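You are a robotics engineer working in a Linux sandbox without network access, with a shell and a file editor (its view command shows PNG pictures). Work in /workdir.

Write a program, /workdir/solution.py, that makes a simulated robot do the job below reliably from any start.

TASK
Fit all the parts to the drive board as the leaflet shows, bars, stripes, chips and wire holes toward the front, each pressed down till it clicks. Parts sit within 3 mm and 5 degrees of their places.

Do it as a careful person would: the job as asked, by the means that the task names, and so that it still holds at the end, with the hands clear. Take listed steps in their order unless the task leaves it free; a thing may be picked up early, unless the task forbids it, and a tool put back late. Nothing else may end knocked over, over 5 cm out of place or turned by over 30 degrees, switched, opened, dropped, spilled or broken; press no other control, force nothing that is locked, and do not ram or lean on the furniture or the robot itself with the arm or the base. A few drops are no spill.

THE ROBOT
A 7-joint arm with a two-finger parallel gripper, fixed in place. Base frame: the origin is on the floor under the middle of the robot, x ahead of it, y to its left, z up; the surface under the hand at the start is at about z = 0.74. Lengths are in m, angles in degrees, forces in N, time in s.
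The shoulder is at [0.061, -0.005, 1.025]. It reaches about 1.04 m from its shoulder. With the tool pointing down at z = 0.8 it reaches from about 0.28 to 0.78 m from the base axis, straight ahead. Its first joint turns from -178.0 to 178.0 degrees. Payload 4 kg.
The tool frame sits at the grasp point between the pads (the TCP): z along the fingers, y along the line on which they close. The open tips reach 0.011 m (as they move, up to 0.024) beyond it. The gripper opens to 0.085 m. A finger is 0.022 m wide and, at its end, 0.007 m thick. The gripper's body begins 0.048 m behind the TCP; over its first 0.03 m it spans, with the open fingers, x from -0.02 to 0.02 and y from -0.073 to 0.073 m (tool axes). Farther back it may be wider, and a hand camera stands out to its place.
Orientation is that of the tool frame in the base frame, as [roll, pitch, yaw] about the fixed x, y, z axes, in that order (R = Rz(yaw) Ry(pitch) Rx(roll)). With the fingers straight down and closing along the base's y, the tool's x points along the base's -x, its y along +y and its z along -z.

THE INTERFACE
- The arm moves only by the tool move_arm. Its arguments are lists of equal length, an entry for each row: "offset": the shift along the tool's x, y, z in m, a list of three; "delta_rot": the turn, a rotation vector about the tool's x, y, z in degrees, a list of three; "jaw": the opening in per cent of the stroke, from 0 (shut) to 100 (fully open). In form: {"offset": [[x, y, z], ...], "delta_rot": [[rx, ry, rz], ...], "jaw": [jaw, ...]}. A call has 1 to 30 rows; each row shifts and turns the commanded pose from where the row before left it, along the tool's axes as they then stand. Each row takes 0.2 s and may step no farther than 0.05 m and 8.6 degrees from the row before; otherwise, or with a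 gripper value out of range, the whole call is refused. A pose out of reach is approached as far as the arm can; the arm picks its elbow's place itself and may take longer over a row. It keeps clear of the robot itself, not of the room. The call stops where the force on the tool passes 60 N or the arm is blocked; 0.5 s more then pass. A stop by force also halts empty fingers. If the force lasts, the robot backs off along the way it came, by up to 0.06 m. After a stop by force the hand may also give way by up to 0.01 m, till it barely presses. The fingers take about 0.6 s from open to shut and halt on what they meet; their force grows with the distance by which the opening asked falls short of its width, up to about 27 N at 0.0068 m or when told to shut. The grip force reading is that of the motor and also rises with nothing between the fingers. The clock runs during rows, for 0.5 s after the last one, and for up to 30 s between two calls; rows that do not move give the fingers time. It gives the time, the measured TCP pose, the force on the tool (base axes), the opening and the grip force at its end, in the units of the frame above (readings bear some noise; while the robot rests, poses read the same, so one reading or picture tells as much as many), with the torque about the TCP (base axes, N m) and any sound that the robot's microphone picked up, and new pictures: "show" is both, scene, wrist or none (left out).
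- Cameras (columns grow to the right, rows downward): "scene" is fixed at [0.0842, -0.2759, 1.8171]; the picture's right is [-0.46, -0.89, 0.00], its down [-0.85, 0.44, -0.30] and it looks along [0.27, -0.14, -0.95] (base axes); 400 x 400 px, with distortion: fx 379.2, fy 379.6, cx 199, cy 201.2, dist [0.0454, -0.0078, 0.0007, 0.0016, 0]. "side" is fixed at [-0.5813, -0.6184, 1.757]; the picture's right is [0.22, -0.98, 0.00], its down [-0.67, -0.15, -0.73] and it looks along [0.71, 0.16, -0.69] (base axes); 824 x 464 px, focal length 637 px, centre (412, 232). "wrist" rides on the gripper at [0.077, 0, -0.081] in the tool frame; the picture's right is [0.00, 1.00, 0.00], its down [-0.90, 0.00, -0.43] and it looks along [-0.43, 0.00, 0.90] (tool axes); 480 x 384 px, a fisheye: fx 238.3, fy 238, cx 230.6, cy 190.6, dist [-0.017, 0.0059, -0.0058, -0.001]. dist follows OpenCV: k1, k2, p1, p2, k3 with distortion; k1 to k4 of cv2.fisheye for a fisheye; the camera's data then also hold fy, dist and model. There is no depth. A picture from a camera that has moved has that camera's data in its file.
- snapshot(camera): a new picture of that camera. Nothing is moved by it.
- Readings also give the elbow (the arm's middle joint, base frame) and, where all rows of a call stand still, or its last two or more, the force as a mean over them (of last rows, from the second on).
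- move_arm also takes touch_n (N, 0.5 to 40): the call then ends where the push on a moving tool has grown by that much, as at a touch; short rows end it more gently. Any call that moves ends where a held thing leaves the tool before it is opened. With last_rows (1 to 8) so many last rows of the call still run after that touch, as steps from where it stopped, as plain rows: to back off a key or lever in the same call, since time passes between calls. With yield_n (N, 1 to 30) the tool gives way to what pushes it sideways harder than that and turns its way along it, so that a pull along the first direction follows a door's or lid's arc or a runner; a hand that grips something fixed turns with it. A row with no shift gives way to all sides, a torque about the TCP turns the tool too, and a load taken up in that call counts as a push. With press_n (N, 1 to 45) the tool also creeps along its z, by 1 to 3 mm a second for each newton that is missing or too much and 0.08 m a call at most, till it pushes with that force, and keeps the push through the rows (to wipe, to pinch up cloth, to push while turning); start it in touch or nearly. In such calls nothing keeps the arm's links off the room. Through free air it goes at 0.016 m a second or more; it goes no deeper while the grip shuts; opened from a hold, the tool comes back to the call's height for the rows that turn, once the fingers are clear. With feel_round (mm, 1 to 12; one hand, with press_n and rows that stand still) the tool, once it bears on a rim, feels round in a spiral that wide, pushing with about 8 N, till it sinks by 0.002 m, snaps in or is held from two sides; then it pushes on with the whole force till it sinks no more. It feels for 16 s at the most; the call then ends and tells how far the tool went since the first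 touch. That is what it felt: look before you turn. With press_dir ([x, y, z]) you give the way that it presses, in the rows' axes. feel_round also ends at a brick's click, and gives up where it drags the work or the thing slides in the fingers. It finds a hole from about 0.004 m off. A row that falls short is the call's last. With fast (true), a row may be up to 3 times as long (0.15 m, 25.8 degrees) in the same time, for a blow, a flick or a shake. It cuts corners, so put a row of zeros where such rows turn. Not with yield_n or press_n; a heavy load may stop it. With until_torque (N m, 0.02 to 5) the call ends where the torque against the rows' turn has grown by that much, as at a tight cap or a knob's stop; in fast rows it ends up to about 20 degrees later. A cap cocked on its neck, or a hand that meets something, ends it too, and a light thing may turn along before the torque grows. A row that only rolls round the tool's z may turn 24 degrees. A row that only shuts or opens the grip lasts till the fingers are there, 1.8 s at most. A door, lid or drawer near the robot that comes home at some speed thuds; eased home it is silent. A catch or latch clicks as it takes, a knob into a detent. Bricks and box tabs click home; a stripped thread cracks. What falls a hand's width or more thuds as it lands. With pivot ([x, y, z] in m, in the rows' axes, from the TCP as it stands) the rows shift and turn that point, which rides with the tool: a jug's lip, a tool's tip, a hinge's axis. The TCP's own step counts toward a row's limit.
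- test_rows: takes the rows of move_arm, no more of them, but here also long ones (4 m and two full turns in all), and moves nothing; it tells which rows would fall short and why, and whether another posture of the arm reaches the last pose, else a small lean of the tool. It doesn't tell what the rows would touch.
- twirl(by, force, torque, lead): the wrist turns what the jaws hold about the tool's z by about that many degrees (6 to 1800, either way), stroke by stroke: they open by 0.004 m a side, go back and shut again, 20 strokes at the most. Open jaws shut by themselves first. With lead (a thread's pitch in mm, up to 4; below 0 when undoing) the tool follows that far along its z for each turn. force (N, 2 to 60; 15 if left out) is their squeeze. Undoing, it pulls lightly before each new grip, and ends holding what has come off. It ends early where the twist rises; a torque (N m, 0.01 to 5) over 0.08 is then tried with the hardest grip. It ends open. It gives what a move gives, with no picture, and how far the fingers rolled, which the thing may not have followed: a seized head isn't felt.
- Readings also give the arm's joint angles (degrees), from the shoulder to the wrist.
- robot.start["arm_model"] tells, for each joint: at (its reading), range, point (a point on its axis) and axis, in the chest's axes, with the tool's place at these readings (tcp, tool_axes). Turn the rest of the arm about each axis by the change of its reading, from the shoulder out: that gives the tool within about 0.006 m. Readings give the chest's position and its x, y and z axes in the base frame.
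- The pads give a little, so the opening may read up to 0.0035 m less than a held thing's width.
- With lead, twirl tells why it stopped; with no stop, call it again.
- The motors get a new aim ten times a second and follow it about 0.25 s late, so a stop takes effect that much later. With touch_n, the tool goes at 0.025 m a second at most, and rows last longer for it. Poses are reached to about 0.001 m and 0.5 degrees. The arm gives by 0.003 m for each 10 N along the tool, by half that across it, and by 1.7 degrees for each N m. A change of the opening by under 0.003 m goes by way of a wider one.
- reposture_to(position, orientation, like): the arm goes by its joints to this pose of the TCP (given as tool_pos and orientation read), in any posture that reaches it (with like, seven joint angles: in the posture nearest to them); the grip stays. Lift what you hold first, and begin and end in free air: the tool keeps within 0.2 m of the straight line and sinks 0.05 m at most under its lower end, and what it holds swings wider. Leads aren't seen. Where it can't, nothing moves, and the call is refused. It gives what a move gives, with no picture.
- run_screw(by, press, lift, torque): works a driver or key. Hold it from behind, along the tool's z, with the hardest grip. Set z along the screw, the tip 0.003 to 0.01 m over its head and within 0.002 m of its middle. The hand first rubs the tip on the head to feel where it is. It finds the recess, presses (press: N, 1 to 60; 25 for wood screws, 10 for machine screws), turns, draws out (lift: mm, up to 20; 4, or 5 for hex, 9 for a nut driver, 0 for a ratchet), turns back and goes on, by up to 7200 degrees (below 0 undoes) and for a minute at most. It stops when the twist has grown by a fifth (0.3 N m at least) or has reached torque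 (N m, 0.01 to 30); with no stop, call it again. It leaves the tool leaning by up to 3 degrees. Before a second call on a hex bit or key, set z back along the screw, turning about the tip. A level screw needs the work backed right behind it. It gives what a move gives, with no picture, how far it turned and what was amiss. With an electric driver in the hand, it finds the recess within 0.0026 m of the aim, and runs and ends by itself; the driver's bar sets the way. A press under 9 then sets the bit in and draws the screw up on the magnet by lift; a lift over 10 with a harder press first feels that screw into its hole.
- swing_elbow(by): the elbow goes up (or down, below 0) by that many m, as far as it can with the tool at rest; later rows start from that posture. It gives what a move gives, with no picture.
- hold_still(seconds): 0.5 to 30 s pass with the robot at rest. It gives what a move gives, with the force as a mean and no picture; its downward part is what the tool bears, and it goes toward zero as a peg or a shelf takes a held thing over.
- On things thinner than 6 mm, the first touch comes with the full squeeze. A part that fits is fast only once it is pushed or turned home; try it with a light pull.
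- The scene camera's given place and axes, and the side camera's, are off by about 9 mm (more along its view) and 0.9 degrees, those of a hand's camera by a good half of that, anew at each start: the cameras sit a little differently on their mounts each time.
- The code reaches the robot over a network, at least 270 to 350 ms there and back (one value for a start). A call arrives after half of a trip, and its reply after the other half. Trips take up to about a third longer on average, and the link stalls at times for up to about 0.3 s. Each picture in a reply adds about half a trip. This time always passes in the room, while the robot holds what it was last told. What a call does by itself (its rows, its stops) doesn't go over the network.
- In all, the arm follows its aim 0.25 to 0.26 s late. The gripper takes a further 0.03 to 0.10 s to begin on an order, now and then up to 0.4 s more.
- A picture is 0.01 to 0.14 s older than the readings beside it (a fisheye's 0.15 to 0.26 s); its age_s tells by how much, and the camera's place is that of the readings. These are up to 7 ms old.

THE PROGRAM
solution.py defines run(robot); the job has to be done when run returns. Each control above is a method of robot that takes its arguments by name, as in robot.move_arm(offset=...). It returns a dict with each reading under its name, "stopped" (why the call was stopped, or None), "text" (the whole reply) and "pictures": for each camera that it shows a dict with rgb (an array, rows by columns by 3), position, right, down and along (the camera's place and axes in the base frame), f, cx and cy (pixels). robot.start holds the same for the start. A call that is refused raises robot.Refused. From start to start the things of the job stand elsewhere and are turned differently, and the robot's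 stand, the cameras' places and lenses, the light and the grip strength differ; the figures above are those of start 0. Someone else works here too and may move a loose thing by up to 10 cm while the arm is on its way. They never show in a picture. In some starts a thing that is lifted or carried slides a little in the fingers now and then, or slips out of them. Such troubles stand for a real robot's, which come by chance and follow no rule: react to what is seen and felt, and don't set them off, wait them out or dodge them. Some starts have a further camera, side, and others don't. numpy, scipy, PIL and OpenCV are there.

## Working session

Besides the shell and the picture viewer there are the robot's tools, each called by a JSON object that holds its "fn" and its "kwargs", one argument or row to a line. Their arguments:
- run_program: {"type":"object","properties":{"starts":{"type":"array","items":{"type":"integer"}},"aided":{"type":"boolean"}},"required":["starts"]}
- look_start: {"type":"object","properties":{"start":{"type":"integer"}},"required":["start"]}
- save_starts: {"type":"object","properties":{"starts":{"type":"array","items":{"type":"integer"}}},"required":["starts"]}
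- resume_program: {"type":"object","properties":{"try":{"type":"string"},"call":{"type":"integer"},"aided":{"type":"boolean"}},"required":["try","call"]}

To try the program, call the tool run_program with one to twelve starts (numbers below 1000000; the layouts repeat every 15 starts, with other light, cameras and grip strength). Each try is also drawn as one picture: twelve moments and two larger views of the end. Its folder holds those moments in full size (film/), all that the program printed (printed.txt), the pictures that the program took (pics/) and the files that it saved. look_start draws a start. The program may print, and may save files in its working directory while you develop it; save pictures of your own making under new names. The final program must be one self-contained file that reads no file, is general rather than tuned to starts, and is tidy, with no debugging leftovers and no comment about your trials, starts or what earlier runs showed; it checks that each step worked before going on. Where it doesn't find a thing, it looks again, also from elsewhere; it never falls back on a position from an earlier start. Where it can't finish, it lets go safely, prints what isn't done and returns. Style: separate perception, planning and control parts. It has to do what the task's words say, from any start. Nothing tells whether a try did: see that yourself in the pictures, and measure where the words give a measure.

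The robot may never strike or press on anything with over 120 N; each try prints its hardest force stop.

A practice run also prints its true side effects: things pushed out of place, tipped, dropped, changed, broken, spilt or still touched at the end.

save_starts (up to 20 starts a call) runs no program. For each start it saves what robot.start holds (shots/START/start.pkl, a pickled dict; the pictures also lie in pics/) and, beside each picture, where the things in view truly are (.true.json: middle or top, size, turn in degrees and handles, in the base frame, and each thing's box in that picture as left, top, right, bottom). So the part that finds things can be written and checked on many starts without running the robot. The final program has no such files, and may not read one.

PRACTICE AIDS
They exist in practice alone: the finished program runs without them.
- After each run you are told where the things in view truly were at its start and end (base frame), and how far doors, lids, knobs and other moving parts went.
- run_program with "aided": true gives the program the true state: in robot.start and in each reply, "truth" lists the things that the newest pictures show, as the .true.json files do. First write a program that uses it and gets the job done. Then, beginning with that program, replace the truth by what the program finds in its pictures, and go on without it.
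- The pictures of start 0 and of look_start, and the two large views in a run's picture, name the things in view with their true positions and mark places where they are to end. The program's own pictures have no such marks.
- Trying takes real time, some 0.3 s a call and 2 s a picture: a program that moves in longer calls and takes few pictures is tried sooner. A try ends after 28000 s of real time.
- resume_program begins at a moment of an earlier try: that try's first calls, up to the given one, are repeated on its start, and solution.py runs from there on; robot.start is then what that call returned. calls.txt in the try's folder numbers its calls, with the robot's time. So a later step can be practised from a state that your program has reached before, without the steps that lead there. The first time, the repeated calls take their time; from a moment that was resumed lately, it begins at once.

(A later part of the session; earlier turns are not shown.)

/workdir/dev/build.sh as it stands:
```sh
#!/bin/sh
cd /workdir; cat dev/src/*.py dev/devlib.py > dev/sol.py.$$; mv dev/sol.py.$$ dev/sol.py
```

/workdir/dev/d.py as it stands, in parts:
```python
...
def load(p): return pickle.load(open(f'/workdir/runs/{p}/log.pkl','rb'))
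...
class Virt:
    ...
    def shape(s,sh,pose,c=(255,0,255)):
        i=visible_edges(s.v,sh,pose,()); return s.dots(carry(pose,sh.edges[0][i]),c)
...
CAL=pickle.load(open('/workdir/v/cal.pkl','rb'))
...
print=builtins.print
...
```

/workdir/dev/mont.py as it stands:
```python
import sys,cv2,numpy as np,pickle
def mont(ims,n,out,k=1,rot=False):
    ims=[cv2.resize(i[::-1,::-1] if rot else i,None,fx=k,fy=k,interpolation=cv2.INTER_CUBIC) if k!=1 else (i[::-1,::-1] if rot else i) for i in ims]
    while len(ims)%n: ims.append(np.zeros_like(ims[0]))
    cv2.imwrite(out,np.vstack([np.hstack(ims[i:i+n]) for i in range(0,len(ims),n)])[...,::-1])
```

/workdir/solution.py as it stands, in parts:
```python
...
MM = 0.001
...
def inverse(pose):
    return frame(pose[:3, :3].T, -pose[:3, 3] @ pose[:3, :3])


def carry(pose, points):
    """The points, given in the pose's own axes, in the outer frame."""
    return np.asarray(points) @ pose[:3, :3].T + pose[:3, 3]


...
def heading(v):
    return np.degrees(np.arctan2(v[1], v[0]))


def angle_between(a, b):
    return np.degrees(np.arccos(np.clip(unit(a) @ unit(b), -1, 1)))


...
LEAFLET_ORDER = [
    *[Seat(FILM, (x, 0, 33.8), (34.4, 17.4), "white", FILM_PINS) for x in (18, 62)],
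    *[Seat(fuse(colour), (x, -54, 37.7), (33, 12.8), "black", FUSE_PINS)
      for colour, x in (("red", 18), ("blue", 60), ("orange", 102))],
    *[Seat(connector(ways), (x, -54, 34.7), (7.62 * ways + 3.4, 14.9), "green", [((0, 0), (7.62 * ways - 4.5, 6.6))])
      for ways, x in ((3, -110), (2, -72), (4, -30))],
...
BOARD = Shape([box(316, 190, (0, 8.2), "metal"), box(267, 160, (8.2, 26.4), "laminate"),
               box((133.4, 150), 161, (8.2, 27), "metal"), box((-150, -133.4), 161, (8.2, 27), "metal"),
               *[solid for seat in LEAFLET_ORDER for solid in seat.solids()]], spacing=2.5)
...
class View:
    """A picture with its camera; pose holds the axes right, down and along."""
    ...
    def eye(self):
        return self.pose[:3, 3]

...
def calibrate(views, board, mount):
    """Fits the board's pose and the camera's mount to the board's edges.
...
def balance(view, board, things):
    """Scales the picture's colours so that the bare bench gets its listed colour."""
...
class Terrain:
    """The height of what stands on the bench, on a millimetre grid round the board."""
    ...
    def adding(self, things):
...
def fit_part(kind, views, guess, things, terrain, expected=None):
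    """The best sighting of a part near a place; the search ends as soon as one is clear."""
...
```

View /workdir/v/b.png

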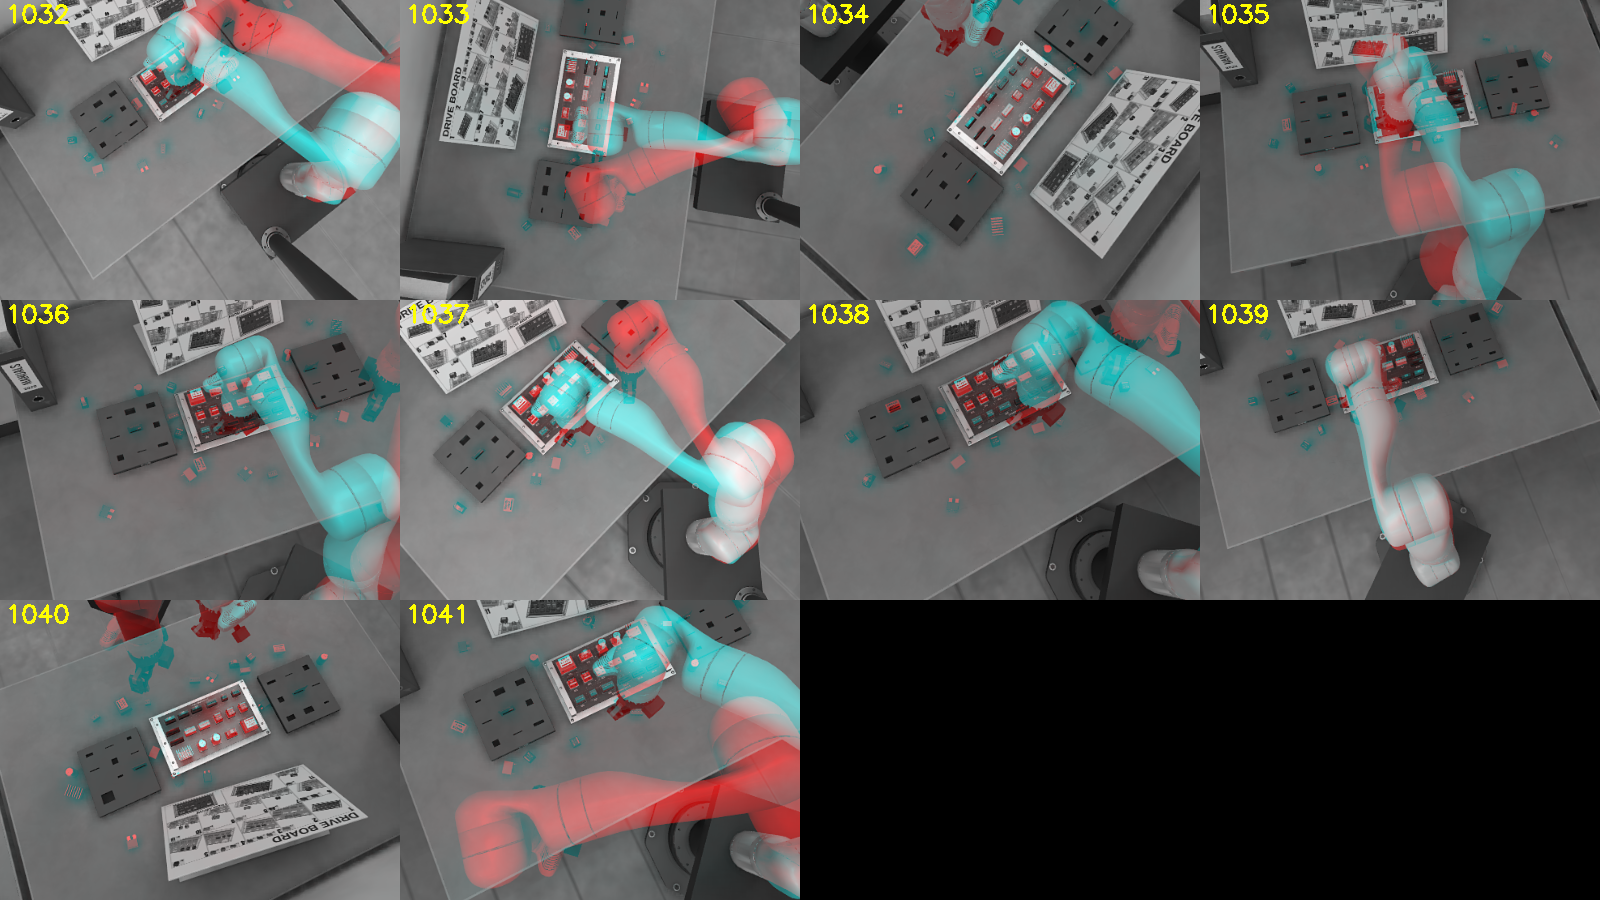

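```bash
cd /workdir/dev; OMP_NUM_THREADS=1 timeout 200 python3 r9.py 039 1032 1041 | cut -c1-150; cd ..; python3 -c "
import cv2,numpy as np
cv2.imwrite('v/c.png',cv2.resize(np.hstack([cv2.imread('v/a.png'),cv2.imread('v/b.png')]),None,fx=0.7,fy=0.7,interpolation=cv2.INTER_AREA))"; cmp solution.py runs/039_start1041/solution.py && echo "solution.py is the file that ran"
```

```text
1032 heat sink       pics ['1149', '1157', '1162'] off [ 0.3 -0.2  0.6] mm yaw   0.4 tilt  0.5 col 0.60 edge 0.68 front inf
1032 round capacitor pics ['1121', '1162'] off [0.3 0.  0.8] mm yaw  -0.0 tilt  0.7 col 0.21 edge 0.61 front 1667
1032 round capacitor pics ['1157', '1162'] off [ 0.  -0.6  1.1] mm yaw  -5.0 tilt  1.3 col 0.31 edge 0.53 front 1467
1032 transformer     pics ['1196'] off [0.  0.7 1.3] mm yaw   0.1 tilt  0.2 col 0.41 edge 0.84 front 802
1033 heat sink       pics ['963', '1059', '1067'] off [ 0.4 -0.3  0.8] mm yaw  -0.2 tilt  0.5 col 0.66 edge 0.72 front inf
1033 round capacitor pics ['963', '1094', '1103'] off [ 0.9 -0.4  2.2] mm yaw  -0.9 tilt  2.0 col 0.33 edge 0.55 front 820
1033 round capacitor pics ['1094', '1103'] off [ 0.7 -0.7  2.3] mm yaw  -2.9 tilt  2.2 col 0.50 edge 0.59 front 66
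1033 transformer: no view
1034 heat sink       pics ['993', '1021', '1029'] off [ 0.7 -0.   0.4] mm yaw   0.1 tilt  0.2 col 0.45 edge 0.65 front inf
1034 round capacitor pics ['993', '1064'] off [0.3 0.6 1.5] mm yaw  -1.7 tilt  0.4 col 0.22 edge 0.67 front 365
1034 round capacitor: no view
1034 transformer     pics ['1064'] off [0.3 0.9 1.5] mm yaw  -0.2 tilt  1.0 col 0.36 edge 0.81 front 721
1035 heat sink       pics ['1007', '1015', '1051'] off [ 0.1 -0.3  1.1] mm yaw   0.3 tilt  1.0 col 0.57 edge 0.70 front inf
1035 round capacitor pics ['1015', '1043', '1051'] off [0.7 0.1 1.9] mm yaw   2.0 tilt  1.2 col 0.12 edge 0.67 front 712
1035 round capacitor pics ['1015', '1043', '1051'] off [ 0.5 -0.2  1.9] mm yaw   0.2 tilt  0.5 col 0.12 edge 0.65 front 430
1035 transformer     pics ['1051'] off [ 0.2 -0.4  2.2] mm yaw  -0.3 tilt  1.4 col 0.21 edge 0.85 front 768
1036 heat sink       pics ['867', '885', '894'] off [ 0.3 -0.1  0.8] mm yaw   0.0 tilt  0.3 col 0.63 edge 0.65 front inf
1036 round capacitor pics ['894', '955', '963'] off [0.8 0.  1.8] mm yaw  -1.1 tilt  0.9 col 0.36 edge 0.60 front 1026
1036 round capacitor pics ['894', '955', '963'] off [-0.3 -0.1  1.9] mm yaw  -1.0 tilt  0.6 col 0.39 edge 0.67 front 1015
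1036 transformer     pics ['963'] off [-0.  -0.3  1.9] mm yaw  -0.2 tilt  0.2 col 0.33 edge 0.79 front 764
1037 heat sink       pics ['1143', '1232', '1241'] off [ 0.3 -0.6  1. ] mm yaw  -0.6 tilt  0.3 col 0.48 edge 0.64 front inf
1037 round capacitor pics ['1124', '1130', '1276'] off [-0.6 -0.4  1.4] mm yaw  -2.3 tilt  0.6 col 0.40 edge 0.60 front 1681
1037 round capacitor pics ['1241'] off [-0.3 -0.6  1. ] mm yaw   0.0 tilt  0.4 col 0.22 edge 0.63 front 84
1037 transformer     pics ['1276'] off [0.  0.3 1.9] mm yaw   0.1 tilt  1.1 col 0.41 edge 0.78 front 819
1038 heat sink       pics ['1173', '1181', '1190'] off [ 1.  -0.3  0.7] mm yaw  -0.4 tilt  0.4 col 0.37 edge 0.74 front inf
1038 round capacitor pics ['1104', '1242', '1250'] off [0.2 0.9 2.5] mm yaw  -0.3 tilt  1.8 col 0.21 edge 0.74 front 472
1038 round capacitor pics ['1242', '1250'] off [0.6 0.3 2.2] mm yaw  -0.3 tilt  1.6 col 0.46 edge 0.78 front 116
1038 transformer     pics ['1250'] off [ 0.4 -0.2  2.4] mm yaw  -0.5 tilt  1.0 col 0.28 edge 0.80 front 804
1039 heat sink       pics ['1012', '1020', '1026'] off [-0.1 -0.3  1.1] mm yaw  -0.1 tilt  0.3 col 0.56 edge 0.79 front inf
1039 round capacitor pics ['1026', '1052', '1060'] off [ 0.2 -0.4  1.5] mm yaw   0.9 tilt  0.4 col 0.21 edge 0.68 front 963
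1039 round capacitor pics ['1020'] off [4.3 1.9 1. ] mm yaw   1.4 tilt 12.3 col 0.34 edge 0.64 front 805
1039 transformer     pics ['1060'] off [-0.9 -0.9  1.7] mm yaw  -0.0 tilt  0.9 col 0.35 edge 0.75 front 777
1040 heat sink       pics ['1195', '1221', '1229'] off [0.3 0.5 1.4] mm yaw  -0.0 tilt  1.0 col 0.55 edge 0.63 front inf
1040 round capacitor pics ['1302', '1329', '1337'] off [ 1.9 -0.3  0.2] mm yaw   3.6 tilt  1.6 col 0.50 edge 0.54 front 640
1040 round capacitor pics ['1329', '1337'] off [-0.9  0.1  2.9] mm yaw  -0.7 tilt  4.3 col 0.58 edge 0.65 front 214
1040 transformer     pics ['1337'] off [-0.2  0.6  2.2] mm yaw   0.4 tilt  0.9 col 0.44 edge 0.77 front 840
1041 heat sink       pics ['1031', '1058', '1066'] off [ 0.  -0.1  1.1] mm yaw   0.0 tilt  0.1 col 0.47 edge 0.72 front inf
1041 round capacitor pics ['1031', '1094', '1102'] off [0.3 0.2 1.8] mm yaw  -0.5 tilt  0.5 col 0.47 edge 0.65 front 908
1041 round capacitor pics ['1066', '1094', '1102'] off [-0.1 -0.3  1.7] mm yaw   0.6 tilt  0.7 col 0.48 edge 0.72 front 1003
1041 transformer     pics ['1102'] off [ 0.5 -0.3  1.6] mm yaw   0.4 tilt  0.9 col 0.52 edge 0.76 front 887
solution.py is the file that ran
```

View /workdir/v/c.png

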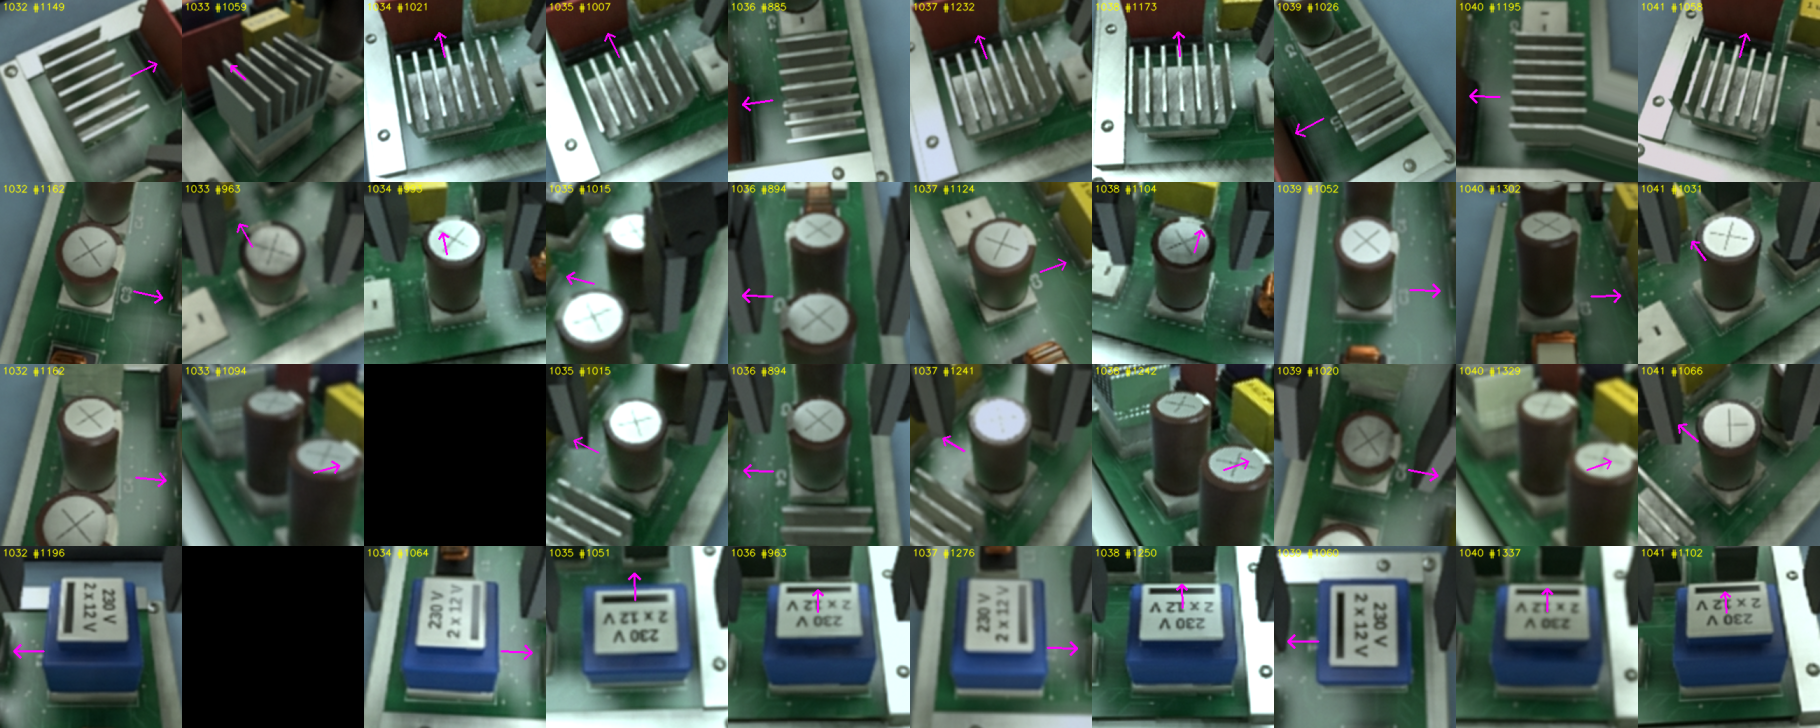

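```bash
cd /workdir; ls runs/039_start1039/pics | grep wrist.png | sort -n | tail -9 | tr '\n' ' '; ls runs/039_start1033/pics | grep wrist.png | sort -n | tail -3 | tr '\n' ' '; python3 - <<'E'
import cv2,numpy as np
def end(s): return cv2.resize(cv2.imread(f'runs/039_start{s}/film.png')[600:1000,710:1210],(600,480))
def pic(s,i):
    im=cv2.resize(cv2.imread(f'runs/039_start{s}/pics/{i}_wrist.png'),(600,480),interpolation=cv2.INTER_CUBIC); cv2.putText(im,f'{s} #{i}',(5,22),0,0.8,(0,255,255),2); return im
cv2.imwrite('v/c.png',np.vstack([np.hstack([pic(1033,1094),pic(1033,1103),end(1033)]),np.hstack([pic(1039,1020),pic(1039,1026),end(1039)])]))
E
cd dev; OMP_NUM_THREADS=1 timeout 100 python3 - <<'E'
from d import *
def pic(f):
    d=json.load(open(f)); d['rgb']=cv2.imread(f[:-4]+'png')[...,::-1].copy(); return View(d)
for s,n,sets in ((1039,17,([1026],[1020,1026],[1020,1026,1052,1060])),(1033,18,([1103],))):
    F=sorted(glob.glob('/workdir/runs/039_start%d/pics/*_wrist.json'%s),key=lambda f:int(os.path.basename(f).split('_')[0]))
    B,M,_=calibrate([pic(f) for f in F[:5]],CAL[s%15][0],np.eye(4))
    allp=[(BOARD,B)]+[(x.kind.shape,B@x.pose) for x in LEAFLET_ORDER]; others=allp[:n+1]
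    K=LEAFLET_ORDER[n].kind; P=B@LEAFLET_ORDER[n].pose
    for ids in sets:
        V=[pic('/workdir/runs/039_start%d/pics/%d_wrist.json'%(s,i)) for i in ids]
        for v in V: v.pose=v.given@M; balance(v,B,others)
        f=sol.fit_part(K,V,carry(P,K.shape.middle),others,Terrain(B).adding(others),P); e=inverse(P)@f.pose
        print(s,K.name,ids,((carry(e,K.shape.middle)-K.shape.middle)/MM).round(1),'yaw %.1f tilt %.1f col %.2f edge %.2f'%(heading(e[:3,0]),angle_between(e[:3,2],Z),f.colour,f.edges))
E
cd ..; cmp solution.py runs/039_start1041/solution.py && echo "solution.py is the file that ran"
```

```text
999_wrist.png 1012_wrist.png 1020_wrist.png 1026_wrist.png 1030_wrist.png 1034_wrist.png 1039_wrist.png 1052_wrist.png 1060_wrist.png 1081_wrist.png 1094_wrist.png 1103_wrist.png 1039 round capacitor [1026] [-1.3 -1.8  1.2] yaw 1.5 tilt 1.5 col 0.38 edge 0.72
1039 round capacitor [1020, 1026] [-0.  -0.5  2.2] yaw 0.9 tilt 2.4 col 0.31 edge 0.70
1039 round capacitor [1020, 1026, 1052, 1060] [ 0.1 -0.4  1.5] yaw 1.3 tilt 2.2 col 0.35 edge 0.60
1033 transformer [1103] [-0.1  0.1  3.2] yaw -0.5 tilt 0.8 col 0.30 edge 0.71
solution.py is the file that ran
```

View /workdir/v/c.png

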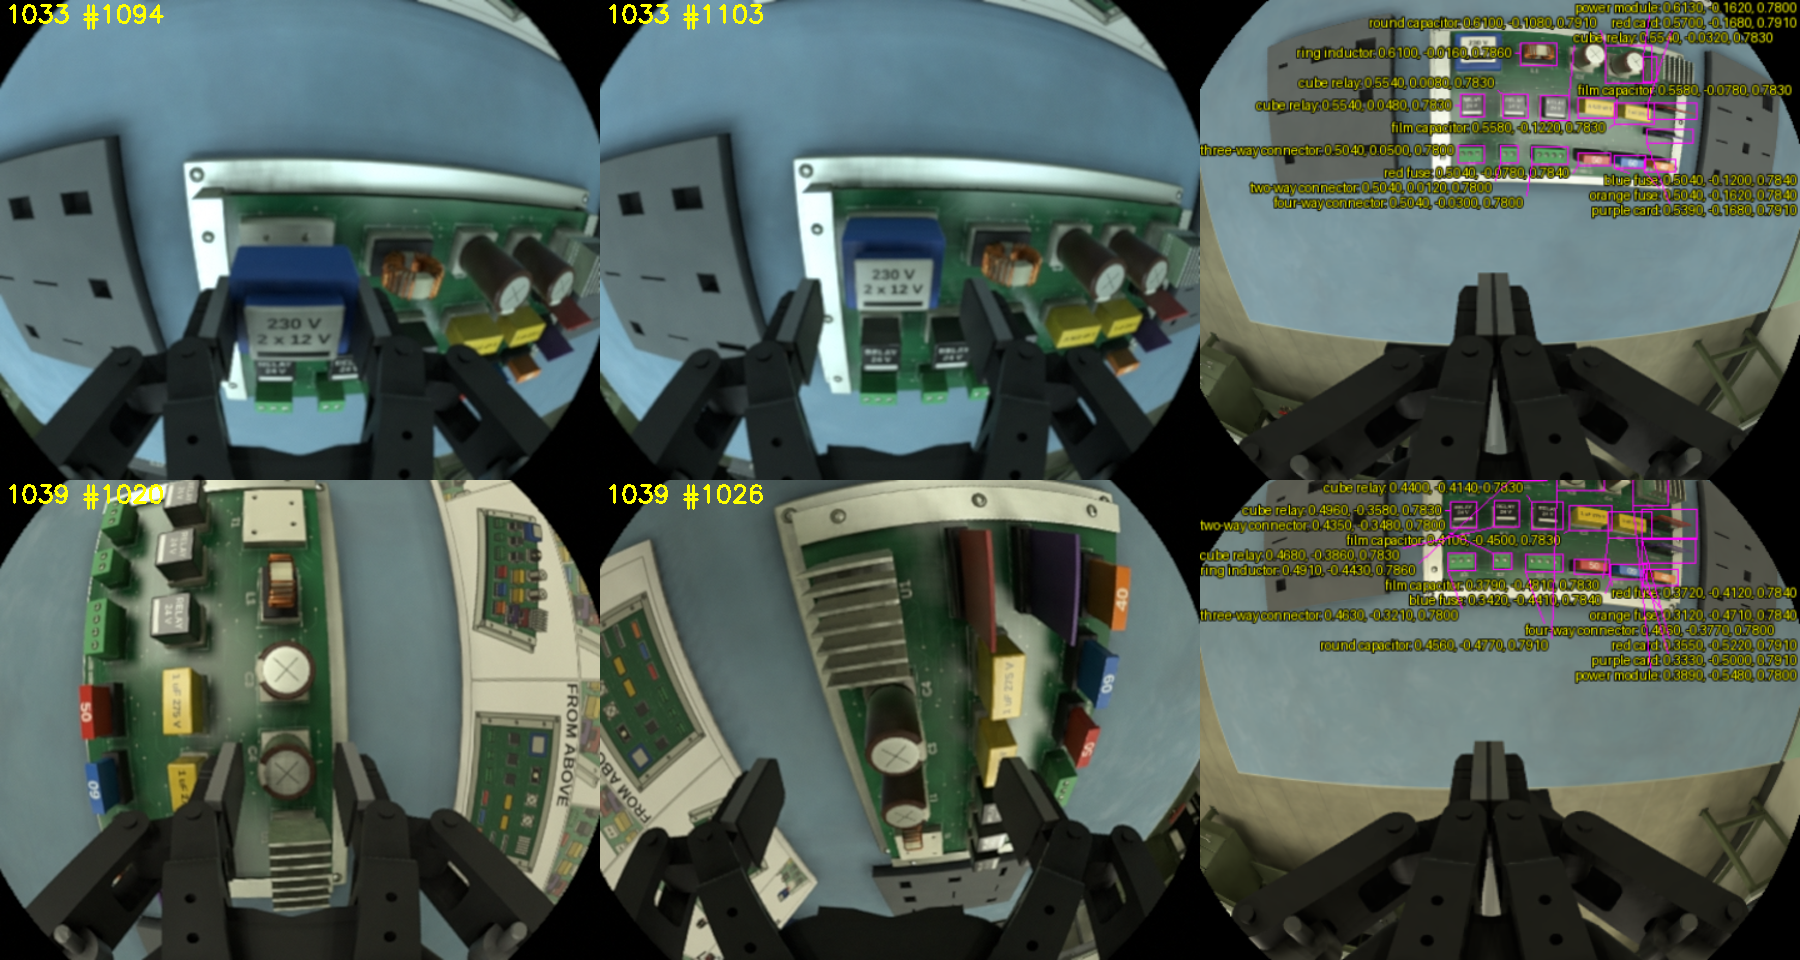

